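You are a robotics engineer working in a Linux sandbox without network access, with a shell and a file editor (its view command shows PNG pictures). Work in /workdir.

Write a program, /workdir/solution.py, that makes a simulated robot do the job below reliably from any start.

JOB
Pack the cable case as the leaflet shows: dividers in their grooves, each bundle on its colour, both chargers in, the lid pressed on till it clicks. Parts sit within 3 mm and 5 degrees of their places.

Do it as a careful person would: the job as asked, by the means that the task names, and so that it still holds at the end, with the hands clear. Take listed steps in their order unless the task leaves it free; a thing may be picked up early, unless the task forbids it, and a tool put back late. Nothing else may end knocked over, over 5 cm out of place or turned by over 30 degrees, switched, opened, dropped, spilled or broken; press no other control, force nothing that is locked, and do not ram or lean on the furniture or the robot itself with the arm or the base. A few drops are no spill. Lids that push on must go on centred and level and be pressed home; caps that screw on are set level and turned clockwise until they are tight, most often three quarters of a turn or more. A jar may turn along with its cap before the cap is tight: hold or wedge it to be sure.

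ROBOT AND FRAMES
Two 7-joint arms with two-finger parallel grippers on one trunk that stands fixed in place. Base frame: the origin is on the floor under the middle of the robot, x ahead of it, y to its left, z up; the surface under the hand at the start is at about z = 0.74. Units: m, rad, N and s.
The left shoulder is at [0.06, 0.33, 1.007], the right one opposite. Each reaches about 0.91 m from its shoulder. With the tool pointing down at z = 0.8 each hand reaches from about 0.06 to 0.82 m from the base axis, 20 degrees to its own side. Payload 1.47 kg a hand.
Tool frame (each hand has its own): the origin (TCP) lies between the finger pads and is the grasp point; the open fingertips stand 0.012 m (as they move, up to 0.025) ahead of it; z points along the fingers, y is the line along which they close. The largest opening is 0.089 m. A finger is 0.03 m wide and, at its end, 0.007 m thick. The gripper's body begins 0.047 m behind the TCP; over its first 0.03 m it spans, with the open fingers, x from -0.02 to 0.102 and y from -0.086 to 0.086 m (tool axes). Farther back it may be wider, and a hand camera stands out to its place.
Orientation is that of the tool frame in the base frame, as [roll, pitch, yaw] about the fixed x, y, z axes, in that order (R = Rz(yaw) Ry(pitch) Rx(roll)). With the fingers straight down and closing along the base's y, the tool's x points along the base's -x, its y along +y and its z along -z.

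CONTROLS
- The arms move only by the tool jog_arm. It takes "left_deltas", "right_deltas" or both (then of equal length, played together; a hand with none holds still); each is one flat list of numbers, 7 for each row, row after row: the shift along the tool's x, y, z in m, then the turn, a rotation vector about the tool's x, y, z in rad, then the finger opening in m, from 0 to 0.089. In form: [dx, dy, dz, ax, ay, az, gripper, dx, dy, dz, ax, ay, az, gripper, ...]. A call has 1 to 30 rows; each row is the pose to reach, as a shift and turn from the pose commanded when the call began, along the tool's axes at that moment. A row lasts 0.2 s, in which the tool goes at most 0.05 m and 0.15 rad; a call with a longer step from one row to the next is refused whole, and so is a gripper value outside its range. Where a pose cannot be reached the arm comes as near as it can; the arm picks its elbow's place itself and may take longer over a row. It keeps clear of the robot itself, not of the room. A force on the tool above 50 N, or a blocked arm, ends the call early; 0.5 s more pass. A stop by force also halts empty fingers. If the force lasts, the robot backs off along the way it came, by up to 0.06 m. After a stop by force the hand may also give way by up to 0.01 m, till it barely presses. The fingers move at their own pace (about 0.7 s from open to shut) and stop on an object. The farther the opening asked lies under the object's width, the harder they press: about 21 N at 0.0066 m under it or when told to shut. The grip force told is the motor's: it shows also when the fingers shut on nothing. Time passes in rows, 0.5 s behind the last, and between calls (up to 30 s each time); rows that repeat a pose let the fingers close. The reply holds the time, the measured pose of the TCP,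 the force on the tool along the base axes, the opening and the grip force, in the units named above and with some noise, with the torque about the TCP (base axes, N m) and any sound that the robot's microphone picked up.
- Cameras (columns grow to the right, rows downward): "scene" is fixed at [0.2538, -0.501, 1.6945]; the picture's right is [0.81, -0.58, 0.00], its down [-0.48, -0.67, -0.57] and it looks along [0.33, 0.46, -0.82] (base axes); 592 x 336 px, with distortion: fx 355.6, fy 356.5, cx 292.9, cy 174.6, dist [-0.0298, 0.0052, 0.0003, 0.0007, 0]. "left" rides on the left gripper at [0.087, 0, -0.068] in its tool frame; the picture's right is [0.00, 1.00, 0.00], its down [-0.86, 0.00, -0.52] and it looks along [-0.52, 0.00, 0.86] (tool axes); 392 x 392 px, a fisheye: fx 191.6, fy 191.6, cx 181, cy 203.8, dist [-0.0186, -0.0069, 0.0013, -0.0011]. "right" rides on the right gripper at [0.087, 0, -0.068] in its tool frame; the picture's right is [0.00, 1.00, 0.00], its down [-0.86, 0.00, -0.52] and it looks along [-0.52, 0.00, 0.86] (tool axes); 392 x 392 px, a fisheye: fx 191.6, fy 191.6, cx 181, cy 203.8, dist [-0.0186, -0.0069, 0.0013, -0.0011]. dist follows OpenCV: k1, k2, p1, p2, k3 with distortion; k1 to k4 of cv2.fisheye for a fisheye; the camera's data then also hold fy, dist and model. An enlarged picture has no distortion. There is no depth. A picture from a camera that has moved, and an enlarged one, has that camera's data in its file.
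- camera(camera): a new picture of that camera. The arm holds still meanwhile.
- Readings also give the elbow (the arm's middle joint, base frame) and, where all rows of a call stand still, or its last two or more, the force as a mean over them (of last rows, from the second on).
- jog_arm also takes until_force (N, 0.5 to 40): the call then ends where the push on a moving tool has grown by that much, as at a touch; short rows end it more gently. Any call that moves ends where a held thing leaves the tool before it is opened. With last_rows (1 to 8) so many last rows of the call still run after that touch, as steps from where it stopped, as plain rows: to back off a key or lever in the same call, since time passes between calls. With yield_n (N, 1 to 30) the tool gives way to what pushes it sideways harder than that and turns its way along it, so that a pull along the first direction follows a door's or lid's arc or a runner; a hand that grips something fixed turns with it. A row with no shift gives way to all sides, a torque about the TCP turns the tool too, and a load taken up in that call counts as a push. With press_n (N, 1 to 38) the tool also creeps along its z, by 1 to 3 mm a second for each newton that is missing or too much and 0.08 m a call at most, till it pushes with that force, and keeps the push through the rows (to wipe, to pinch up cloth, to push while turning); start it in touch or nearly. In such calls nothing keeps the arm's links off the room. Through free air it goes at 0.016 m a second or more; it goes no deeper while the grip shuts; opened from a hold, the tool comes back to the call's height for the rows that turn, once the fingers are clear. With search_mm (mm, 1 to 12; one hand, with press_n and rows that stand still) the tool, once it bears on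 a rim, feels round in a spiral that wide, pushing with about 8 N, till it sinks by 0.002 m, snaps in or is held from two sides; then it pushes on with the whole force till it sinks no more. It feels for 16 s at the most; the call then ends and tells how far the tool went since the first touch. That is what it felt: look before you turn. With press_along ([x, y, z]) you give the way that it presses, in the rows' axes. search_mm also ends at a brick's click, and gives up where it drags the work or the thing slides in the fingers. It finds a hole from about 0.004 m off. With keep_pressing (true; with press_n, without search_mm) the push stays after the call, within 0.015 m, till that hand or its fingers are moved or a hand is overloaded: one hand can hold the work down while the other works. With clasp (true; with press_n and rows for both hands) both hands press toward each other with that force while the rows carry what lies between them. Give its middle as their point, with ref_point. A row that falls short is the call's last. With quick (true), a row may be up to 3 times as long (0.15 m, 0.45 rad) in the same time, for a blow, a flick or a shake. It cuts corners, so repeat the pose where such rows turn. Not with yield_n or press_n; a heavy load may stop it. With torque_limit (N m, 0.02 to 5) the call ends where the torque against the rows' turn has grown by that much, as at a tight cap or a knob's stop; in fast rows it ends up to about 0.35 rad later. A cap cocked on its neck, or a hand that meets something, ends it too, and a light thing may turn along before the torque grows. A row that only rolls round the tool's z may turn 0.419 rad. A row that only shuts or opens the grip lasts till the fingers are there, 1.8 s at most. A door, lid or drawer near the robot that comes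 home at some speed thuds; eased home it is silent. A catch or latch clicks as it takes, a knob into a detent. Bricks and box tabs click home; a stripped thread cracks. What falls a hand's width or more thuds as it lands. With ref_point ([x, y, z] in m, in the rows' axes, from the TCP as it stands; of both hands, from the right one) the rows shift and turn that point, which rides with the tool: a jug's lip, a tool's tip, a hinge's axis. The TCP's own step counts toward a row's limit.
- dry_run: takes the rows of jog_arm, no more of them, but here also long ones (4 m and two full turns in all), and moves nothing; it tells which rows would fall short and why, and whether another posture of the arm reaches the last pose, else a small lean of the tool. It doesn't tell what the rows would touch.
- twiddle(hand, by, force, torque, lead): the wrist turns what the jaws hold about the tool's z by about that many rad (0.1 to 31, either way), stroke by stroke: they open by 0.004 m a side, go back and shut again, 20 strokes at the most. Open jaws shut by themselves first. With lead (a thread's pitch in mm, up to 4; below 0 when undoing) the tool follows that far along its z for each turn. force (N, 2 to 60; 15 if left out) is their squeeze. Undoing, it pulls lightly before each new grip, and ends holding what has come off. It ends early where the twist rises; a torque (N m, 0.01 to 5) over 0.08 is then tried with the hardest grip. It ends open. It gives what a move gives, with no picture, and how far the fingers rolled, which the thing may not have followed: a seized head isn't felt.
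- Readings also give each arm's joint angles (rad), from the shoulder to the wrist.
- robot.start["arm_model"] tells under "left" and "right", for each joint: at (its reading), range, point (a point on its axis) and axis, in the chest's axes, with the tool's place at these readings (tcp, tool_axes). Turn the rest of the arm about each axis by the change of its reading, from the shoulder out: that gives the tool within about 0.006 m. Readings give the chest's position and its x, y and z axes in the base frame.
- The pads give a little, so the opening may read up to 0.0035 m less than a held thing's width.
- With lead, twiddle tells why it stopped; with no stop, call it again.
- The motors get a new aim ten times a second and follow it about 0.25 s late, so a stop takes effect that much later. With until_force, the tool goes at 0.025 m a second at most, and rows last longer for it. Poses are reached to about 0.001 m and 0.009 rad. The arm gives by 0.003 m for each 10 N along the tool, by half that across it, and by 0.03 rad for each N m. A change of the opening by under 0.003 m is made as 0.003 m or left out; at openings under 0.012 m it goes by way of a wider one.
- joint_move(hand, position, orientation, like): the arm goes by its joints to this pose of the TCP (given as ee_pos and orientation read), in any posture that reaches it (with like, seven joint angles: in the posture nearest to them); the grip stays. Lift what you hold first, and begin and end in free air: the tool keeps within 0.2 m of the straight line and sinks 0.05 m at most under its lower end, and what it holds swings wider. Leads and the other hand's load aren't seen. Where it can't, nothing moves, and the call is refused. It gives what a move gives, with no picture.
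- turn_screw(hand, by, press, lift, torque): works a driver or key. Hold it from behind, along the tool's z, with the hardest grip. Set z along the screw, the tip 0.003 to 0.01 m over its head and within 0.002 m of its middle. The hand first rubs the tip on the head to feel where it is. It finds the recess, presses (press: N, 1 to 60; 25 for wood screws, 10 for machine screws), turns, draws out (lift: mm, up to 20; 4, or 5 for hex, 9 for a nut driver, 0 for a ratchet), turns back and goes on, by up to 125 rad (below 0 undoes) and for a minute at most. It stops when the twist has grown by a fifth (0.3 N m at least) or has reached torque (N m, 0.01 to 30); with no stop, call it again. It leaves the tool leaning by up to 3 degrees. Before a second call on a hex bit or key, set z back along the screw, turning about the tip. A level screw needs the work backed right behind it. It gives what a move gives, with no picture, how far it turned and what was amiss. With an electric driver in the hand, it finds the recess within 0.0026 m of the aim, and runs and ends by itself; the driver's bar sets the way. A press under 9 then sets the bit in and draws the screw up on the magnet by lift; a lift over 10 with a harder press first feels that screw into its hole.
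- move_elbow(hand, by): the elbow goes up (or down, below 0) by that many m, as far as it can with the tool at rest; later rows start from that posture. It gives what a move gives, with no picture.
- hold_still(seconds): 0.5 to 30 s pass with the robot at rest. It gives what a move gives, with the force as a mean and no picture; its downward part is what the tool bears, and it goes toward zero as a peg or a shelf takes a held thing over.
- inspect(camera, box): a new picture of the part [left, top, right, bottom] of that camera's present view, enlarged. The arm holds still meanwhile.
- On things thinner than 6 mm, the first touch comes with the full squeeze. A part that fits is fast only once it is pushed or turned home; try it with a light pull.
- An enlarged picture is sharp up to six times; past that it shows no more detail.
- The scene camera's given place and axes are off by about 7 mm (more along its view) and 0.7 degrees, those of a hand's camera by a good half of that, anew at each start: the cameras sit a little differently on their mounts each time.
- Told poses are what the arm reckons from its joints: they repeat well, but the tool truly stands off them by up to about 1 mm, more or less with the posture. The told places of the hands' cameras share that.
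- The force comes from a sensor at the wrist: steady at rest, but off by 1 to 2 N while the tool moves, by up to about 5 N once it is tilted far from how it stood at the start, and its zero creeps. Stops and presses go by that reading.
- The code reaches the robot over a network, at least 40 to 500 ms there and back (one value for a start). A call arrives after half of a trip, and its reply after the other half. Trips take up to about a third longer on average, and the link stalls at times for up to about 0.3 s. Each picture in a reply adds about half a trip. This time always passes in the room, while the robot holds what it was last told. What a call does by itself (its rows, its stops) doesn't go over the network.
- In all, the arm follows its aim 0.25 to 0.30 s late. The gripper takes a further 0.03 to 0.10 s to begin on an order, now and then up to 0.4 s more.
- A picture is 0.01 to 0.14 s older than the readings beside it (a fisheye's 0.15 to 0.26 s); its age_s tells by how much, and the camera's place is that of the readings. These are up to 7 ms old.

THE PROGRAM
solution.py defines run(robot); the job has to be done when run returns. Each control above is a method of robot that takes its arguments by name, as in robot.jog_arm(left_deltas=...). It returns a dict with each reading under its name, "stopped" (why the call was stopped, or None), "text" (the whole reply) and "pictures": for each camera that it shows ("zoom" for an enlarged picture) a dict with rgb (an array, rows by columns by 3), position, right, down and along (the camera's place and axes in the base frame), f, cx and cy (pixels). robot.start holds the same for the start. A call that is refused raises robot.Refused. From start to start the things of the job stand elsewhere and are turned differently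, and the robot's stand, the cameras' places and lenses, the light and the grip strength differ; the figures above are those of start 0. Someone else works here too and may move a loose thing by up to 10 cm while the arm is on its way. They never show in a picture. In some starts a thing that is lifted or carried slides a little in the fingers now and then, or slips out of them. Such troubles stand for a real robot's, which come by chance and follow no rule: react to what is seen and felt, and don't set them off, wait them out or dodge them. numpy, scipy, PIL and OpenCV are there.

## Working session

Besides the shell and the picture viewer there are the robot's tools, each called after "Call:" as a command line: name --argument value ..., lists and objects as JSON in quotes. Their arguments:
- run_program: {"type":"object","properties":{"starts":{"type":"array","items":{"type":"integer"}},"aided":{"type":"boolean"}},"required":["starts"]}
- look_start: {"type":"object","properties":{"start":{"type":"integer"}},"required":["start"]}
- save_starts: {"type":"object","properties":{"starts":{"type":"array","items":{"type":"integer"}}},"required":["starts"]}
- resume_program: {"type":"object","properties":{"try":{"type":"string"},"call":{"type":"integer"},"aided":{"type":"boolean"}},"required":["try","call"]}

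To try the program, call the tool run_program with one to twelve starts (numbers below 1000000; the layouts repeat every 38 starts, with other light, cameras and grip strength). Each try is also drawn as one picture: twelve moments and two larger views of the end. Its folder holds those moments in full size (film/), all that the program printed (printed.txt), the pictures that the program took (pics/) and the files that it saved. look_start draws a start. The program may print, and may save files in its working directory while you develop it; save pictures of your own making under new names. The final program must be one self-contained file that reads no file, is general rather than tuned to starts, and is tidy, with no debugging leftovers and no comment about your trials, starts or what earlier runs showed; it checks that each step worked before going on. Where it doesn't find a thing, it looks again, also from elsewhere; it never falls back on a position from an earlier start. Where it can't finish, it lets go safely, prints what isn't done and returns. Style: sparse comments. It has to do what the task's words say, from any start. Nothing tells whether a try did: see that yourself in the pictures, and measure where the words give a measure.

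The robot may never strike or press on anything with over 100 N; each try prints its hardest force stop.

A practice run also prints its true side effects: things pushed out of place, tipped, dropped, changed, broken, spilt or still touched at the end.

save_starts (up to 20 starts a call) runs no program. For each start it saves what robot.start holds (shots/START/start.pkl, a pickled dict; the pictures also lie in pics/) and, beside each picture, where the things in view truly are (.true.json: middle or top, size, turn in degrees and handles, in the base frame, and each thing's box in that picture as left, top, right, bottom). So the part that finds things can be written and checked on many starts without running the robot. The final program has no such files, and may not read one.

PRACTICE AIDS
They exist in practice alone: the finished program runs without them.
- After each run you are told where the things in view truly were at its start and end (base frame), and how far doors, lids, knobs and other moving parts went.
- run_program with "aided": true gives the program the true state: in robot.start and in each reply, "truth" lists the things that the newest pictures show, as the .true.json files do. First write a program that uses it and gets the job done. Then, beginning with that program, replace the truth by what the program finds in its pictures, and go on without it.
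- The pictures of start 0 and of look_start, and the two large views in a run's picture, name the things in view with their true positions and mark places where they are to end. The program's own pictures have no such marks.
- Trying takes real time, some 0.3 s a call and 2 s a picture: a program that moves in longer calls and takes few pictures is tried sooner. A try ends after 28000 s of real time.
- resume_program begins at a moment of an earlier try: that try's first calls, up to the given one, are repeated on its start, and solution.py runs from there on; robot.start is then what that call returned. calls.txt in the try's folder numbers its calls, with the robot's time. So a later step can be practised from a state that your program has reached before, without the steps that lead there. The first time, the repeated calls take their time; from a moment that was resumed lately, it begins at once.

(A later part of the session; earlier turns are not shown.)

```bash
cd /workdir && ls -la . src dev && cat build.sh && wc -l src/*.py dev/*.py && cat src/a_core.py
```

```text
.:
total 112
drwxr-xr-x  8 agent agent  4096 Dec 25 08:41 .
drwxr-xr-x 22 root  root   4096 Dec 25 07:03 ..
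-rwxr-xr-x  1 agent agent   139 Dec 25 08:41 build.sh
drwxr-xr-x  2 agent agent  4096 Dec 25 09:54 dev
-rw-r--r--  1 agent agent   704 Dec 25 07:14 lay.py
-rw-r--r--  1 agent agent   900 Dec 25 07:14 lay2.py
drwxr-xr-x  2 agent agent  4096 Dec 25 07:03 pics
drwxr-xr-x 53 agent agent  4096 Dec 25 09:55 runs
drwxr-xr-x 40 agent agent  4096 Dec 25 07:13 shots
-rw-r--r--  1 agent agent 68974 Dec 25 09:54 solution.py
drwxr-xr-x  2 agent agent  4096 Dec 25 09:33 src
drwxr-xr-x  3 agent agent  4096 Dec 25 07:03 start0

dev:
total 116
drwxr-xr-x 2 agent agent 4096 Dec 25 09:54 .
drwxr-xr-x 8 agent agent 4096 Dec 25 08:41 ..
-rw-r--r-- 1 agent agent 2190 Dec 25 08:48 c1.py
-rw-r--r-- 1 agent agent 1546 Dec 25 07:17 e1.py
-rw-r--r-- 1 agent agent 1971 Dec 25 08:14 e10.py
-rw-r--r-- 1 agent agent 3381 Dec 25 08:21 e11.py
-rw-r--r-- 1 agent agent 1916 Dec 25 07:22 e2.py
-rw-r--r-- 1 agent agent 1481 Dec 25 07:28 e3.py
-rw-r--r-- 1 agent agent 1276 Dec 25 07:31 e4.py
-rw-r--r-- 1 agent agent 1790 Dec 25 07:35 e5.py
-rw-r--r-- 1 agent agent 2845 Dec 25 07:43 e6.py
-rw-r--r-- 1 agent agent 1479 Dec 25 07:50 e7.py
-rw-r--r-- 1 agent agent 1404 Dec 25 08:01 e8.py
-rw-r--r-- 1 agent agent 1724 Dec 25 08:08 e9.py
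-rw-r--r-- 1 agent agent 1684 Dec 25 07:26 geo.pkl
-rw-r--r-- 1 agent agent 4017 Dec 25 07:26 geo.py
-rw-r--r-- 1 agent agent 1522 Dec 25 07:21 kin.py
-rw-r--r-- 1 agent agent 2342 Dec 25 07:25 leaf.py
-rw-r--r-- 1 agent agent 1724 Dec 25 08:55 load.py
-rw-r--r-- 1 agent agent  644 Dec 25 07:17 mont.py
-rw-r--r-- 1 agent agent 1375 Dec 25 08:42 rec.py
-rw-r--r-- 1 agent agent 3909 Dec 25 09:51 run.py
-rw-r--r-- 1 agent agent 1628 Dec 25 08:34 t_case.py
-rwxr-xr-x 1 agent agent  400 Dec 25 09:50 tr.sh
-rw-r--r-- 1 agent agent 2229 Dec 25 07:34 util.py
-rw-r--r-- 1 agent agent 1133 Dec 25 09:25 x1.py
-rw-r--r-- 1 agent agent 1194 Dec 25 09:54 x2.py
-rw-r--r-- 1 agent agent 6024 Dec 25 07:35 xlib.py

src:
total 84
drwxr-xr-x 2 agent agent  4096 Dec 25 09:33 .
drwxr-xr-x 8 agent agent  4096 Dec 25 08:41 ..
-rw-r--r-- 1 agent agent 14796 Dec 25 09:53 a_core.py
-rw-r--r-- 1 agent agent  3931 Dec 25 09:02 b_case.py
-rw-r--r-- 1 agent agent  2253 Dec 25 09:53 c_divider.py
-rw-r--r-- 1 agent agent  3867 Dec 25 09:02 d_bundle.py
-rw-r--r-- 1 agent agent  2221 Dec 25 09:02 e_charger.py
-rw-r--r-- 1 agent agent   736 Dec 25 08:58 f_lid.py
-rw-r--r-- 1 agent agent  9780 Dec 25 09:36 m_arm.py
-rw-r--r-- 1 agent agent 11290 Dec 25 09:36 p_job.py
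-rw-r--r-- 1 agent agent 13622 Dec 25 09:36 q_pack.py
#!/bin/bash
cd /workdir; cat src/*.py "$@" > solution.py; python3 -c "import ast;ast.parse(open('solution.py').read())"; wc -l solution.py
   359 src/a_core.py
    94 src/b_case.py
    42 src/c_divider.py
    73 src/d_bundle.py
    48 src/e_charger.py
    20 src/f_lid.py
   179 src/m_arm.py
   239 src/p_job.py
   267 src/q_pack.py
    31 dev/c1.py
    29 dev/e1.py
    21 dev/e10.py
    38 dev/e11.py
    37 dev/e2.py
    24 dev/e3.py
    19 dev/e4.py
    28 dev/e5.py
    33 dev/e6.py
    20 dev/e7.py
    19 dev/e8.py
    22 dev/e9.py
    65 dev/geo.py
    27 dev/kin.py
    41 dev/leaf.py
    28 dev/load.py
    12 dev/mont.py
    26 dev/rec.py
    53 dev/run.py
    24 dev/t_case.py
    38 dev/util.py
    17 dev/x1.py
    19 dev/x2.py
   105 dev/xlib.py
  2097 total
"""Packs the cable case: dividers, cable bundles, chargers, lid."""

import itertools
from dataclasses import dataclass

import cv2
import numpy as np
from scipy.ndimage import binary_fill_holes, gaussian_filter1d
from scipy.spatial.transform import Rotation
from scipy.stats import theilslopes

cv2.setNumThreads(1)

MM = 0.001
DEG = np.pi / 180
TABLE = 0.74
CRUISE = TABLE + 0.125
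LYING = (3 * MM, 3 * MM, 0.5 * MM, 0.001, 0.001, 0.03)
inv = np.linalg.inv
norm = np.linalg.norm


class Setback(Exception):
    """A step did not work; it may be tried again."""


# Poses are 4 x 4 matrices.


def shift(x=0.0, y=0.0, z=0.0):
    pose = np.eye(4)
    pose[:3, 3] = x, y, z
    return pose


def turn(x=0.0, y=0.0, z=0.0):
    pose = np.eye(4)
    pose[:3, :3] = cv2.Rodrigues(np.array([x, y, z], float))[0]
    return pose


def step(change):
    return shift(*change[:3]) @ turn(*change[3:])


def change_of(pose):
    return np.r_[pose[:3, 3], Rotation.from_matrix(pose[:3, :3]).as_rotvec()]


def apply(pose, points):
    return np.asarray(points, float) @ pose[:3, :3].T + pose[:3, 3]


def place_of(pose):
    return pose[:3, 3].copy()


def yaw_of(pose):
    return np.arctan2(pose[1, 0], pose[0, 0])


def distance(pose, other):
    return norm(place_of(pose) - place_of(other))


def tilt_of(pose):
    return np.arccos(np.clip(pose[2, 2], -1, 1))


def level(position, yaw):
    return shift(*position) @ turn(z=yaw)


def raised(pose, height):
    return shift(z=height) @ pose


def wrap(angle):
    return (angle + np.pi) % (2 * np.pi) - np.pi


def corners(low, high):
    return np.array(list(itertools.product(*zip(low, high))), float)


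def hand(yaw, lean=0.0, roll=0.0):
    """Fingers down, camera towards yaw; lean swings the fingers towards the camera's side."""
    return turn(z=yaw) @ turn(x=np.pi + roll) @ turn(y=lean)


def finger_length(opening):
    return 0.025 - 0.013 * (max(opening - 0.008, 0) / 0.081) ** 2.6


def pinch(spot, yaw=0.0, lean=0.0, roll=0.0, width=0.0):
    """The tool's pose with the fingertips over a spot and their lowest corner level with it."""
    return spot @ shift(z=0.015 * abs(np.sin(lean))) @ hand(yaw, lean, roll) @ shift(z=-finger_length(width))


def between(start, end, part):
    change = change_of(inv(start) @ end)
    return start @ step(part * change)


# Pictures.


class View:
    """A picture with its camera's pose. A hand's view knows what the gripper hides."""

    def __init__(self, picture, tool=None, opening=0.0, mount=np.eye(4)):
        self.rgb = cv2.GaussianBlur(picture["rgb"].astype(np.float32), (0, 0), 0.7)
        self.focal = np.array([picture["f"], picture.get("fy", picture["f"])])
        self.centre = np.array([picture["cx"], picture["cy"]]) - 0.5
        self.model, self.dist = picture.get("model"), np.array(picture.get("dist", []), float)
        self.told = shift(*picture["position"])
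        axes = np.c_[picture["right"], picture["down"], picture["along"]]
        self.told[:3, :3] = Rotation.from_matrix(axes).as_matrix()
        self.camera = self.told @ mount
        self.tool, self.opening = tool, opening

    @property
    def eye(self):
        return self.camera[:3, 3]

    def project(self, points):
        local = (np.asarray(points) - self.eye) @ self.camera[:3, :3]
        side, depth = local[..., :2], local[..., 2:]
        if self.model == "fisheye":
            radius = norm(side, axis=-1, keepdims=True) + 1e-9
            angle = np.arctan2(radius, depth)
            side = side / radius * angle * np.polyval([*self.dist[::-1], 1], np.minimum(angle, 1.3) ** 2)
        else:
            side = side / np.maximum(depth, 1e-3)
            if self.model == "radial":
                square = np.minimum((side**2).sum(-1, keepdims=True), 2)
                side = side * np.polyval([self.dist[1], self.dist[0], 1], square)
        return side * self.focal + self.centre

    def pixel_size(self, point):
        return norm(point - self.eye) / self.focal[0]

    def sees(self, points):
        pixels = self.project(points)
        seen = ((pixels > 2) & (pixels < np.array(self.rgb.shape[1::-1]) - 3)).all(-1)
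        if self.model == "fisheye":
            seen &= norm(pixels - self.centre, axis=-1) < 0.98 * self.focal[0]
        if self.tool is None:
            return seen
        eye, local = apply(inv(self.tool), self.eye), apply(inv(self.tool), points)
        half = self.opening / 2
        for x in np.linspace(-0.016, 0.016, 5):
            part = (eye[0] - x) / np.maximum(eye[0] - local[..., 0], 1e-6)
            y = np.abs(eye[1] + part * (local[..., 1] - eye[1]))
            z = eye[2] + part * (local[..., 2] - eye[2])
            inner = half - MM - np.clip(-0.02 - z, 0, 1) * 1.5
            outer = half + 0.0155 + np.clip(0.006 - z, 0, 1) * 1.1
            finger = (z < finger_length(self.opening) + MM) & (y > inner) & (y < outer)
            seen &= ~((part < 1) & (finger | (z < -0.04)))
        return seen

    def sample(self, pixels):
        pixels = np.ascontiguousarray(pixels, np.float32)
        return cv2.remap(self.rgb, pixels, None, cv2.INTER_LINEAR, borderMode=cv2.BORDER_REPLICATE)


class Chart:
    """A view redrawn on the xy plane of a pose, with rows along x and columns along y."""

    def __init__(self, view, pose, half_x, half_y, pitch):
        self.view, self.pose, self.pitch = view, pose, pitch
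        self.x, self.y = np.meshgrid(
            np.arange(-half_x, half_x, pitch), np.arange(-half_y, half_y, pitch), indexing="ij"
        )
        self.points = apply(pose, np.dstack([self.x, self.y, 0 * self.x]))
        self.seen = view.sees(self.points)
        self.rgb = view.sample(view.project(self.points))

    def clean(self, mask, close=0.0, open_=0.0):
        mask = (mask & self.seen).astype(np.uint8)
        for operation, width in ((cv2.MORPH_CLOSE, close), (cv2.MORPH_OPEN, open_)):
            size = 2 * round(width / self.pitch / 2) + 1
            mask = cv2.morphologyEx(mask, operation, cv2.getStructuringElement(cv2.MORPH_ELLIPSE, (size, size)))
        return mask > 0

    def blobs(self, mask, least_area):
        count, labels, stats, _ = cv2.connectedComponentsWithStats(mask.astype(np.uint8))
        areas = stats[:, cv2.CC_STAT_AREA] * self.pitch**2
        return [labels == k for k in sorted(range(1, count), key=lambda k: -areas[k]) if areas[k] >= least_area]

    def box(self, blob):
        """The smallest box round a blob: its pose (x along the long side), length and width."""
        flat = np.c_[self.x[blob], self.y[blob]].astype(np.float32) / np.float32(MM)
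        (x, y), (length, width), angle = cv2.minAreaRect(flat)
        if length < width:
            length, width, angle = width, length, angle + 90
        return self.pose @ level((x * MM, y * MM, 0), angle * DEG), length * MM, width * MM

    def within(self, pose, half_x, half_y):
        local = np.abs(apply(inv(pose), self.points))
        return (local[..., 0] < half_x) & (local[..., 1] < half_y)

    def middle(self, mask):
        return self.points[mask].mean(0)

    def average(self, image, x, y, length, width):
        """For each cell, the image's mean over a box whose middle lies (x, y) from it."""
        size = max(1, round(width / self.pitch)) | 1, max(1, round(length / self.pitch)) | 1
        move = np.float32([[1, 0, -y / self.pitch], [0, 1, -x / self.pitch]])
        return cv2.warpAffine(cv2.blur(np.float32(image), size), move, image.shape[::-1], borderMode=cv2.BORDER_REPLICATE)


def at_height(view, points, height):
    """Where the lines of sight through the points pass a height."""
    return view.eye + (points - view.eye) * (height - view.eye[2]) / (points[..., 2:] - view.eye[2])


def crossing(views, points):
    """Where the lines of sight through the points meet, and by how much they miss each other."""
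    sights = [(point - view.eye) / norm(point - view.eye) for view, point in zip(views, points)]
    across = [np.eye(3) - np.outer(sight, sight) for sight in sights]
    point = np.linalg.solve(sum(across), sum(a @ view.eye for a, view in zip(across, views)))
    return point, sum(norm(a @ (point - view.eye)) for a, view in zip(across, views))


# Fitting a thing's edges to pictures. An edge point holds its place, its direction and the
# colour weights whose sum rises towards the left of that direction.


def edge(start, end, weights, spacing=4 * MM):
    start, end = np.array(start, float), np.array(end, float)
    length = norm(end - start)
    count = max(1, round(length / spacing))
    points = start + np.outer((np.arange(count) + 0.5) / count, end - start)
    return np.c_[points, np.tile(np.r_[(end - start) / length, weights], (count, 1))]


def loop(points, weights, spacing=4 * MM):
    return np.vstack([edge(a, b, weights, spacing) for a, b in zip(points, np.roll(points, -1, 0))])


def rectangle(x0, x1, y0, y1, z):
    return np.array([(x0, y0, z), (x1, y0, z), (x1, y1, z), (x0, y1, z)], float)


def silhouette(view, pose, vertices, weights, spacing):
    pixels = view.project(apply(pose, vertices)).astype(np.float32)
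    order = cv2.convexHull(pixels, clockwise=True, returnPoints=False)[:, 0]
    hull = vertices[order]
    sides = [(a, b) for a, b in zip(hull, np.roll(hull, -1, 0)) if norm(b - a) > 0.6 * spacing]
    return np.vstack([edge(a, b, weights, spacing) for a, b in sides])


def edge_pixels(view, pose, edges):
    pixels = view.project(apply(pose, edges[:, :3]))
    along = view.project(apply(pose, edges[:, :3] + MM * edges[:, 3:6])) - pixels
    along /= norm(along, axis=1, keepdims=True) + 1e-9
    return pixels, along, np.c_[along[:, 1], -along[:, 0]]


def match_edges(view, pose, edges, reach):
    """For each edge point: the pixel where the picture shows it, its normal and whether it was found."""
    pixels, along, normal = edge_pixels(view, pose, edges)
    span = max(reach / view.pixel_size(place_of(pose)), 2.0)
    offsets = np.arange(-span - 1.5, span + 1.51, 0.5)
    line = pixels[:, None] + offsets[None, :, None] * normal[:, None]
    colours = np.mean([view.sample(line + t * along[:, None]) for t in (-2, 0, 2)], axis=0)
    slope = 2 * gaussian_filter1d((colours * edges[:, None, 6:]).sum(2), 1.2, axis=1, order=1)
    slope /= 0.5 * (colours.mean(2) + view.rgb.mean())
    best = 2 + np.argmax((slope * np.exp(-0.5 * (offsets / span) ** 2))[:, 2:-2], axis=1)
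    rows = np.arange(len(best))
    best += np.argmax([slope[rows, best + k] for k in (-1, 0, 1)], axis=0) - 1
    before, peak, after = (slope[rows, best + k] for k in (-1, 0, 1))
    found = (peak > 0.015) & (peak >= before) & (peak >= after)
    fraction = np.clip(0.5 * (before - after) / (before - 2 * peak + after - 1e-9), -1, 1)
    return pixels + normal * (offsets[best] + 0.5 * fraction)[:, None], normal, found


def visible_edges(view, pose, outline):
    edges = outline(view, pose)
    return edges[view.sees(apply(pose, edges[:, :3]))]


def slide_to_edges(view, pose, outline, reach, swing, pitch):
    """The shift and yaw, on a grid, at which the outline meets the most contrast."""
    edges = visible_edges(view, pose, outline)
    if len(edges) < 8:
        return pose
    blur = max(0.6 * pitch / view.pixel_size(place_of(pose)), 0.7)
    smooth = cv2.GaussianBlur(np.log(view.rgb + 12), (0, 0), blur)
    lever = norm(edges[:, :2], axis=1).max()
    grid = np.arange(-round(reach / pitch), round(reach / pitch) + 1) * pitch
    shifts = np.array([(x, y, 0) for x in grid for y in grid]) @ pose[:3, :3].T
    best = -np.inf, pose
    for yaw in np.arange(-round(swing * lever / pitch), round(swing * lever / pitch) + 1) * pitch / lever:
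        turned = pose @ turn(z=yaw)
        normal = edge_pixels(view, turned, edges)[2] * blur
        pixels = view.project(apply(turned, edges[:, :3])[None] + shifts[:, None])
        inner, outer = (cv2.remap(smooth, np.float32(pixels + s * normal), None, cv2.INTER_LINEAR,
                                  borderMode=cv2.BORDER_REPLICATE) for s in (1, -1))
        score = np.tanh(4 * ((inner - outer) * edges[:, 6:]).sum(2)).sum(1)
        if score.max() > best[0]:
            best = score.max(), shift(*shifts[score.argmax()]) @ turned
    return best[1]


def fit(views, pose, outline, spread, reaches, mount_spread=None):
    """Refines a pose, and with mount_spread the camera's mount, on the edges in the views.

    spread is the expected error of each of the pose's six freedoms. Returns the pose, the
    mount's correction and the share of the edge points that were met.
    """
    prior = np.r_[spread, mount_spread or ()] + 1e-7
    state = np.zeros(len(prior))
    cameras = [view.camera for view in views]

    def adopt(state):
        mount = step(state[6:]) if mount_spread else np.eye(4)
        for view, camera in zip(views, cameras):
            view.camera = camera @ mount
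        return pose @ step(state[:6]), mount

    def misses(state):
        now = adopt(state)[0]
        return np.concatenate([
            ((view.project(apply(now, points)) - pixels) * normal).sum(1) * view.pixel_size(place_of(now))
            for view, points, pixels, normal in matches
        ])

    for reach in reaches:
        now, matches, total = adopt(state)[0], [], 0
        for view in views:
            edges = visible_edges(view, now, outline)
            total += len(edges)
            if len(edges):
                pixels, normal, found = match_edges(view, now, edges, reach)
                matches.append((view, edges[found, :3], pixels[found], normal[found]))
        if sum(len(match[1]) for match in matches) < 6:
            return (*adopt(0 * state), 0.0)
        miss = misses(state)
        slopes = np.array([(misses(state + d) - miss) / 1e-5 for d in 1e-5 * np.eye(len(state))]).T * prior
        move = np.zeros(len(state))
        for scale in np.geomspace(reach, max(reach / 5, 0.2 * MM), 6):
            weight = 1 / (1 + ((miss + slopes @ move) / scale) ** 2) ** 1.5 / (0.6 * MM) ** 2
            normal_matrix = slopes.T * weight @ slopes + np.eye(len(state))
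            move = -np.linalg.solve(normal_matrix, slopes.T * weight @ miss + state / prior)
        state = state + move * prior
    tolerance = max(0.5 * MM, 0.7 * views[0].pixel_size(place_of(pose)))
    share = (np.abs(misses(state)) < tolerance).sum() / total
    return (*adopt(state), share)


def refine(view, pose, outline, reach, spread, least_share):
    """A thing's pose within reach of a guess, or None."""
    if reach > 3 * MM:
        lever = np.abs(outline(view, pose)[:, :2]).max()
        pose = slide_to_edges(view, pose, outline, reach, min(0.7 * reach / lever, 0.2), max(reach / 7, MM))
    pose, _, share = fit([view], pose, outline, spread, np.array([3, 2, 1.5, 1, 0.8]) * MM)
    return pose if share > least_share else None
```

```bash
cd /workdir && cat src/m_arm.py src/p_job.py
```

```text
# The arms.

SCATTER = np.array([0.7 * MM] * 3 + [0.0055] * 3)
FINGERTIPS = np.array([(13.1, 6.3, 17), (13.1, 6.3, 24.5), (13.1, 6, 24.5), (13.1, 1.8, 24.5)]) * MM


class Arm:
    def __init__(self, robot, side):
        self.robot, self.side = robot, side
        start, model = robot.start, robot.start["arm_model"][side]
        chest = shift(*start["chest position"])
        chest[:3, :3] = Rotation.from_matrix(np.transpose(start["chest axes"])).as_matrix()
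        self.model_angles, self.limits = np.array(model["at"]), np.array(model["range"])
        self.model_points = apply(chest, model["point"])
        self.model_axes = np.array([chest[:3, :3] @ axis / norm(axis) for axis in model["axis"]])
        self.model_tool = chest @ shift(*model["tcp"])
        self.model_tool[:3, :3] = chest[:3, :3] @ Rotation.from_matrix(np.transpose(model["tool_axes"])).as_matrix()
        self.shoulder = self.model_points[0]
        self.note(start)
        self.aim, self.gap = self.tool, min(self.opening, 0.089)
        self.mount, self.height = np.eye(4), TABLE + 8 * MM
        self.lens = dict(start["pictures"][side])
        self.camera_on_tool = inv(self.tool) @ View(self.lens).told
        self.home = shift(self.shoulder[0] + 0.3, 1.15 * self.shoulder[1], TABLE + 0.24) @ hand(0)

    def note(self, reply):
        self.reply = reply
        self.tool = shift(*reply[self.side + "_ee_pos"])
        self.tool[:3, :3] = Rotation.from_euler("xyz", reply[self.side + "_orientation"]).as_matrix()
        self.opening, self.squeeze = reply[self.side + "_opening"], reply[self.side + "_grip_force"]

    def bearing(self, pose):
        x, y, _ = place_of(pose) - self.shoulder
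        return np.arctan2(y, x)

    def twist(self, pose):
        """The tool's yaw from the direction in which the arm reaches out."""
        return wrap(np.arctan2(pose[0, 1], -pose[1, 1]) - self.bearing(pose))

    def posture(self, pose):
        """Joint angles, with the elbow up, that reach a pose with room to spare, or None."""
        sense = np.sign(self.model_axes[0, 2])
        angles = np.array([sense * self.bearing(pose), 0.5, 0, 1.6, 0, 1.0, -sense * self.twist(pose)])
        free = [0, 1, 3, 4, 5, 6]
        for _ in range(25):
            moved, points, axes = np.eye(4), [], []
            for point, axis, angle in zip(self.model_points, self.model_axes, angles - self.model_angles):
                points.append(apply(moved, point))
                axes.append(moved[:3, :3] @ axis)
                moved = moved @ shift(*point) @ turn(*axis * angle) @ shift(*-point)
            tool = moved @ self.model_tool
            spin = cv2.Rodrigues(pose[:3, :3] @ tool[:3, :3].T)[0][:, 0]
            error = np.r_[place_of(pose) - place_of(tool), 0.3 * spin]
            if norm(error) < 1e-4:
                roomy = ((angles > self.limits[:, 0] + 0.08) & (angles < self.limits[:, 1] - 0.08)).all()
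                return angles if roomy and 0.62 < angles[3] < 3.0 else None
            slopes = np.r_[np.cross(axes, place_of(tool) - points).T, 0.3 * np.transpose(axes)][:, free]
            change = np.linalg.solve(slopes.T @ slopes + 1e-4 * np.eye(6), slopes.T @ error)
            angles[free] += change / max(1, np.abs(change).max() / 0.4)
        return None

    def reaches(self, *poses):
        return all(self.posture(pose) is not None for pose in poses)

    def follow(self, poses, **options):
        """Plays poses as rows. Returns whether the arm got through without a stop."""
        for first in range(0, len(poses), 21):
            part = poses[first:first + 21]
            rows = [np.r_[change_of(inv(self.aim) @ pose), self.gap] for pose in part]
            self.note(self.robot.jog_arm(**{self.side + "_deltas": np.ravel(rows).tolist()}, **options))
            if self.reply["stopped"]:
                line = [between(a, b, k / 8) for a, b in zip([self.aim, *part], part) for k in range(9)]
                on_line = "row's line" in self.reply["stopped"]
                self.aim = min(line, key=lambda pose: distance(pose, self.tool)) if on_line else self.tool
                return False
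            self.aim = part[-1]
        return True

    def path(self, start, goal, pace=0.045):
        """A straight, eased path on which the wrist turns the way that its range allows."""
        def lean_of(pose):
            return turn(z=-self.twist(pose) - self.bearing(pose)) @ shift(*-place_of(pose)) @ pose

        twists = self.twist(start), self.twist(goal)
        swing = abs(np.diff(twists)[0] + self.bearing(goal) - self.bearing(start))
        swing += norm(change_of(inv(lean_of(start)) @ lean_of(goal))[3:])
        count = int(1.35 * max(norm(place_of(goal) - place_of(start)) / pace, swing / 0.135)) + 1
        poses = []
        for even in np.arange(1, count + 1) / count:
            part = even - 0.3 * np.sin(2 * np.pi * even) / (2 * np.pi)
            place = shift(*(1 - part) * place_of(start) + part * place_of(goal))
            yaw = np.interp(part, (0, 1), twists) + self.bearing(place)
            poses.append(place @ turn(z=yaw) @ between(lean_of(start), lean_of(goal), part))
        return poses

    def move(self, *goals, pace=0.045):
        """Moves through free air and comes to rest."""
        poses = [self.aim]
        for goal in goals:
            if not np.allclose(goal, poses[-1]):
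                poses += self.path(poses[-1], goal, pace)
        if not self.follow(poses[1:] + poses[-1:]):
            raise Setback(f"the {self.side} arm was {self.reply['stopped']}")
        if norm(place_of(self.tool) - place_of(self.aim)) > 4 * MM:
            self.aim = self.tool
            raise Setback(f"the {self.side} arm fell short")
        error = change_of(inv(self.aim) @ self.tool)
        self.aim = self.aim @ step(error - np.clip(error, -SCATTER, SCATTER))

    def travel(self, goal):
        """Goes up to a safe height, across and down; a wide turn is made at half reach."""
        def drawn_in(pose):
            outward = np.r_[(place_of(pose) - self.shoulder)[:2], 0]
            return shift(*outward * (np.clip(norm(outward), 0.46, 0.57) / norm(outward) - 1)) @ pose

        change = change_of(inv(self.aim) @ goal)
        if norm((place_of(goal) - place_of(self.aim))[:2]) < 0.02 and norm(change[3:]) < 0.2:
            return self.move(goal)
        start, end = (raised(pose, max(CRUISE - pose[2, 3], 0)) for pose in (self.aim, goal))
        detour = [] if self.reaches(*self.path(start, end)[2:-2:3]) else [drawn_in(start), drawn_in(end)]
        return self.move(start, *detour, end, goal)

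    def feel(self, goal, force=3.0, pace=1.2 * MM):
        """Goes slowly towards a goal. Returns whether it got there without touching."""
        turning = norm(change_of(inv(self.aim) @ goal)[3:])
        count = int(max(norm(place_of(goal) - place_of(self.aim)), 0.07 * turning) / pace) + 1
        return self.follow([between(self.aim, goal, (k + 1) / count) for k in range(count)], until_force=force)

    def grip(self, gap):
        self.gap = gap
        self.follow([self.aim])

    def rise(self, height, pace=0.015):
        self.move(raised(self.aim, height), pace=pace)

    def unfold(self):
        """Brings the arm from any posture to its home, with the elbow up."""
        self.note(self.robot.joint_move(
            hand=self.side, position=place_of(self.home).tolist(), like=self.posture(self.home).tolist(),
            orientation=Rotation.from_matrix(self.home[:3, :3]).as_euler("xyz").tolist()))
        self.aim = self.home if distance(self.home, self.tool) < 2 * MM else self.tool

    def look(self, point=None, radius=0.0):
        """A picture from the hand; with a point, an enlarged one of the ball round it."""
        if point is not None:
            wide = View(self.lens)
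            wide.camera = self.tool @ self.camera_on_tool @ self.mount
            middle = wide.project(point)
            half = max(radius / wide.pixel_size(point), 32)
            size = wide.rgb.shape[1::-1]
            box = np.r_[np.maximum(middle - half, 0), np.minimum(middle + half, size)].round().astype(int)
            if half < 130 and (box[2:] - box[:2]).min() > 30:
                picture = self.robot.inspect(camera=self.side, box=box.tolist())["pictures"]["zoom"]
                return View(picture, self.tool, self.opening, self.mount)
        return View(self.robot.camera(camera=self.side)["pictures"][self.side], self.tool, self.opening, self.mount)

    def correct_mount(self, offset):
        """Shifts the camera by an offset in the tool's frame."""
        self.mount = inv(self.camera_on_tool) @ shift(*offset) @ self.camera_on_tool @ self.mount

    def fingertip_offset(self, backdrop):
        """Where the shut fingers are seen against a colour, from where they are expected."""
        edges = np.vstack([edge(*half[k:k + 2], -backdrop, 0.6 * MM)
                           for half in (FINGERTIPS, FINGERTIPS[::-1] * (1, -1, 1)) for k in (0, 2)])
        view = self.look(apply(self.tool, FINGERTIPS[2] * (1, 0, 1)), 0.02)
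        view.tool = None
        pose = slide_to_edges(view, self.tool, lambda *_: edges, 5 * MM, 0, 0.5 * MM)
        pose, _, share = fit([view], pose, lambda *_: edges, (3 * MM, 3 * MM, 0, 0, 0, 0), np.array([1.5, 1, 0.8]) * MM)
        if share < 0.7:
            raise Setback("the fingertips were not seen")
        return place_of(inv(self.tool) @ pose)

    def vantage(self, point, away, lean):
        """The tool's pose from which the camera has a point in the free middle of its picture."""
        facing = hand(self.bearing(shift(*point)), lean)
        camera = facing @ self.camera_on_tool
        return shift(*point - away * camera[:3, :3] @ (0, -0.33, 0.94) - place_of(camera)) @ facing


# The job.

HAND_HULL = np.vstack([
    corners((-0.015, -0.035, 0.0), (0.015, 0.035, 0.02)),
    corners((-0.02, -0.086, -0.077), (0.04, 0.086, -0.047)),
    corners((0.04, -0.035, -0.09), (0.11, 0.035, -0.047)),
    corners((-0.06, -0.06, -0.27), (0.06, 0.06, -0.15)),
])
LOOKOUTS = np.array([(0.05, -0.275), (-0.08, -0.24), (0.15, -0.22), (0.15, 0), (-0.1, 0), (0.08, 0.31), (-0.06, 0.3),
                     (0.12, 0.42)])
ROLLS = (0, 4, -4, 8, -8, 12, -12, 17, -17)
HALF_TURNS = (np.eye(4), turn(z=np.pi))
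HELD = (3 * MM, 0.5 * MM, 1.5 * MM, 0.004, 0.03, 0.01)


@dataclass
class Grasp:
    """How a thing is taken. approach and hold are the tool's poses in the thing's frame before and
    after the fingers have squared it up; seat is where it goes, in the case's frame."""

    thing: np.ndarray
    approach: np.ndarray
    hold: np.ndarray
    seat: np.ndarray
    arm: Arm = None

    @property
    def carried(self):
        return self.arm.tool @ inv(self.hold)


def pinches(spot, yaws, leans, rolls=(0,), width=0.0):
    """Approaches and holds at a spot, the best first."""
    for lean, roll in sorted(itertools.product(leans, rolls), key=lambda pair: leans.index(pair[0]) + abs(pair[1]) / 3):
        for yaw in yaws:
            yield pinch(spot, yaw, lean * DEG, roll * DEG, width), pinch(spot, yaw, lean * DEG, 0, width)


class Bench:
    """Looking, reaching and gripping at the work place."""

    def __init__(self, robot):
        self.robot = robot
        self.arms = [Arm(robot, "left"), Arm(robot, "right")]
        self.case = self.origin = self.grasp = None
        self.outline = case_outline()

    def nearest(self, point):
        return sorted(self.arms, key=lambda arm: norm(arm.shoulder - point))

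    def use(self, arm):
        """Sends the other arm home."""
        for other in self.arms:
            if other is not arm and distance(other.aim, other.home) > 0.01:
                other.travel(other.home)
        self.case = level((*self.case[:2, 3], arm.height), yaw_of(self.case))

    def allows(self, arm, *poses):
        """Whether the arm reaches the poses from above, with its hand clear of the leaflet and the wall."""
        x, y, z = np.vstack([apply(inv(self.origin) @ pose, HAND_HULL) for pose in poses]).T
        above = [raised(pose, CRUISE - pose[2, 3]) for pose in poses if pose[2, 3] < CRUISE]
        return (x < 0.273 + 0.55 * z).all() and (y < 0.54).all() and arm.reaches(*above, *poses)

    def inspect(self, point, away, radius=None, sides=(0.0,), arm=None):
        """The arm that looked at a point from above, and its view for each step to the side."""
        for lean, arm in itertools.product((11, 21, 31, 41, 51, 1), [arm] if arm else self.nearest(point)[:1]):
            poses = [arm.vantage(point, away, lean * DEG) @ shift(y=side) for side in sides]
            if self.allows(arm, *poses):
                self.use(arm)
                arm.gap, views = 0.0, []
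                for pose in poses:
                    arm.travel(pose)
                    views.append(arm.look(point, radius) if radius else arm.look())
                return arm, views
        raise Setback("a place could not be looked at")

    def off_limits(self, chart):
        """The cells of a chart that show the case or lie beside the work place."""
        x, y, _ = np.moveaxis(apply(inv(self.origin), chart.points), -1, 0)
        return over_case(chart, self.case) | (x > 0.268) | (y < -0.388) | (y > 0.535)

    def search(self, blobs, expected, height, pitch):
        """Yields what blobs() finds on the work place, seen from one lookout after another."""
        for x, y in sorted(LOOKOUTS, key=lambda lookout: norm(lookout - expected)):
            arm, (view,) = self.inspect(apply(self.origin, (x, y, 0)), 0.27)
            if (case := fit_case(view, self.case, self.outline, 6 * MM)) is not None:
                self.case = case
            centre = self.origin @ shift(0.01, y, arm.height - self.origin[2, 3] + height)
            chart = Chart(view, centre, 0.27, 0.28, pitch)
            yield from blobs(chart, self.off_limits(chart))

    def find_case(self, arm):
        for x, y in ((0, 0), (-0.05, 0.1), (-0.05, -0.1)):
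            view = self.inspect(apply(self.origin, (x, y, 0)), 0.29, arm=arm)[1][0]
            rough = spot_case(view, arm.height)
            if rough is not None and (case := fit_case(view, rough, self.outline, 14 * MM)) is not None:
                self.case = case
                return
        raise Setback("the case was not found")

    def hover(self, arm, pose_on_case, radius=None):
        """Goes to a pose over the case, wherever that now stands, and returns the view from there."""
        for _ in range(4):
            if not self.allows(arm, self.case @ pose_on_case):
                raise Setback("the case is out of reach")
            arm.travel(self.case @ pose_on_case)
            view = arm.look()
            before, case = self.case, fit_case(view, self.case, self.outline, 6 * MM)
            if case is None:
                self.find_case(arm)
                continue
            self.case = case
            if distance(before, case) < 4 * MM:
                return view
        raise Setback("the case could not be sighted")

    def prepare(self):
        views = [View(self.robot.start["pictures"][arm.side], arm.tool, arm.opening) for arm in self.arms]
        for arm in self.arms:
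            arm.unfold()
        looks = itertools.chain(views, (arm.look() for arm in self.arms))
        self.case = next((pose for view in looks if (pose := spot_case(view, self.arms[0].height)) is not None), None)
        if self.case is None:
            raise Setback("the case was not found")
        self.origin = self.case
        for arm in self.arms:
            self.persist(self.calibrate, arm)
        self.origin = self.case

    def calibrate(self, arm):
        """Finds the case's height by touch, then the camera's mount from several views of the case."""
        self.use(arm)
        arm.gap, arm.mount = 0.0, np.eye(4)
        outward = np.r_[(place_of(self.case) - arm.shoulder)[:2], 0]
        station = place_of(self.case) - outward * max(0, 1 - 0.62 / norm(outward)) + (0, 0, 0.15)
        bearing, views = arm.bearing(shift(*station)), []
        for side, twist in ((0.08, 0), (0, -2), (0, 0), (0, 2), (-0.08, 0)):
            arm.travel(level(station, bearing) @ shift(y=side) @ hand(twist))
            views.append(arm.look())
        pose = spot_case(views[2], arm.height)
        if pose is None:
            raise Setback("the case was not found")
        self.case = pose = slide_to_edges(views[2], pose, self.outline, 14 * MM, 0.07, 2 * MM)
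        touches = {colour: pinch(pose @ shift(-0.01, LANES[colour], FLOOR)) for colour in (3, 2, 1, 4)}
        colour = next((colour for colour in touches if self.allows(arm, touches[colour])), 1)
        arm.travel(raised(touches[colour], 0.045))
        if not arm.feel(raised(touches[colour], 0.012), pace=4 * MM) or arm.feel(raised(touches[colour], -0.012)):
            raise Setback("the case's floor was not felt")
        height = apply(arm.tool, (0, 0, finger_length(0)))[2] - FLOOR
        views.append(arm.look())
        arm.rise(0.03)
        spread = (10 * MM, 10 * MM, 0.2 * MM, 0.001, 0.001, 0.03)
        reaches = np.array([9, 7, 5, 3, 2, 1.5, 1, 1]) * MM
        pose, mount, share = fit(views, raised(pose, height - pose[2, 3]), self.outline, spread, reaches,
                                 (5 * MM,) * 3 + (0.008,) * 3)
        if share < 0.6:
            raise Setback("the views of the case disagree")
        arm.mount, arm.height, self.case = mount, height, level((*pose[:2, 3], height), yaw_of(pose))
        at_touch = fit(views[-1:], self.case, self.outline, (3 * MM,) * 3 + (0.001, 0.001, 0.01), reaches[3:])[0]
        arm.correct_mount((0, 0, at_touch[2, 3] - height))
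        d = arm.fingertip_offset(CONTRASTS[colour] + 0.15); print('cal', round(height, 4), round((at_touch[2, 3] - height) * 1000, 1), d * 1000, round(share, 2))
        arm.correct_mount(-d)

    def plan(self, grasps):
        """The first of the grasps with which an arm can both take the thing and seat it, or None."""
        for grasp in grasps:
            for arm in self.nearest(place_of(grasp.thing)):
                if self.allows(arm, grasp.thing @ grasp.approach, self.case @ grasp.seat @ grasp.hold):
                    grasp.arm = arm
                    return grasp
        return None

    def take(self, grasp, sight, gap, widths):
        """Takes a thing. sight(arm, pose) gives its pose as seen from just above it, or None."""
        arm = grasp.arm
        self.use(arm)
        arm.gap = gap
        for _ in range(3):
            arm.travel(raised(grasp.thing @ grasp.approach, 0.04))
            before, seen = grasp.thing, sight(arm, grasp.thing)
            if seen is None or not self.allows(arm, seen @ grasp.approach):
                raise Setback("it is no longer where it was")
            grasp.thing = seen
            if distance(before, seen) < 5 * MM:
                break
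        goal = grasp.thing @ grasp.approach
        arm.move(raised(goal, 0.025))
        if not arm.feel(goal, force=4, pace=2.5 * MM):
            raise Setback("the fingers met something")
        arm.grip(0.0)
        self.grasp, self.gap = grasp, gap
        if not widths[0] < arm.opening < widths[1]:
            raise Setback(f"the grip read {arm.opening:.4f} m")
        arm.move(raised(goal, 0.012), raised(grasp.thing @ grasp.hold, 0.045), pace=0.012)
        if not widths[0] < arm.opening < widths[1]:
            raise Setback("it slipped while it was lifted")

    def release(self, gap):
        self.grasp.arm.grip(gap)
        self.grasp = None

    def probe(self, arm, stroke, offsets, force=3.0):
        """Tries stroke(offset), a pose above an opening and one in it, until the way is free."""
        for offset in offsets:
            above, inside = stroke(offset)
            arm.move(above, pace=6 * MM)
            if arm.feel(inside, force):
                return offset
            self.check_hold()
        arm.move(above, pace=6 * MM)
        raise Setback("it did not go in")

    def check_hold(self):
        if self.grasp.arm.opening < 1.2 * MM:
            raise Setback("it slipped out of the fingers")

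    def recover(self):
        """Puts what is held back where it came from and raises the hands."""
        grasp, self.grasp = self.grasp, None
        if grasp and grasp.arm.opening > 1.2 * MM:
            goal = grasp.thing @ grasp.approach
            if distance(grasp.arm.aim, goal) > 0.005:
                grasp.arm.travel(raised(goal, 0.03))
                grasp.arm.feel(goal, pace=2 * MM)
            grasp.arm.grip(self.gap)
        for arm in self.arms:
            arm.rise(max(CRUISE - arm.aim[2, 3], 0))

    def persist(self, action, *arguments, tries=4):
        for remaining in reversed(range(tries)):
            try:
                return action(*arguments)
            except (Setback, self.robot.Refused) as trouble:
                print(f"{action.__name__}: {trouble}")
                self.recover()
                if not remaining:
                    raise Setback(str(trouble)) from trouble
```

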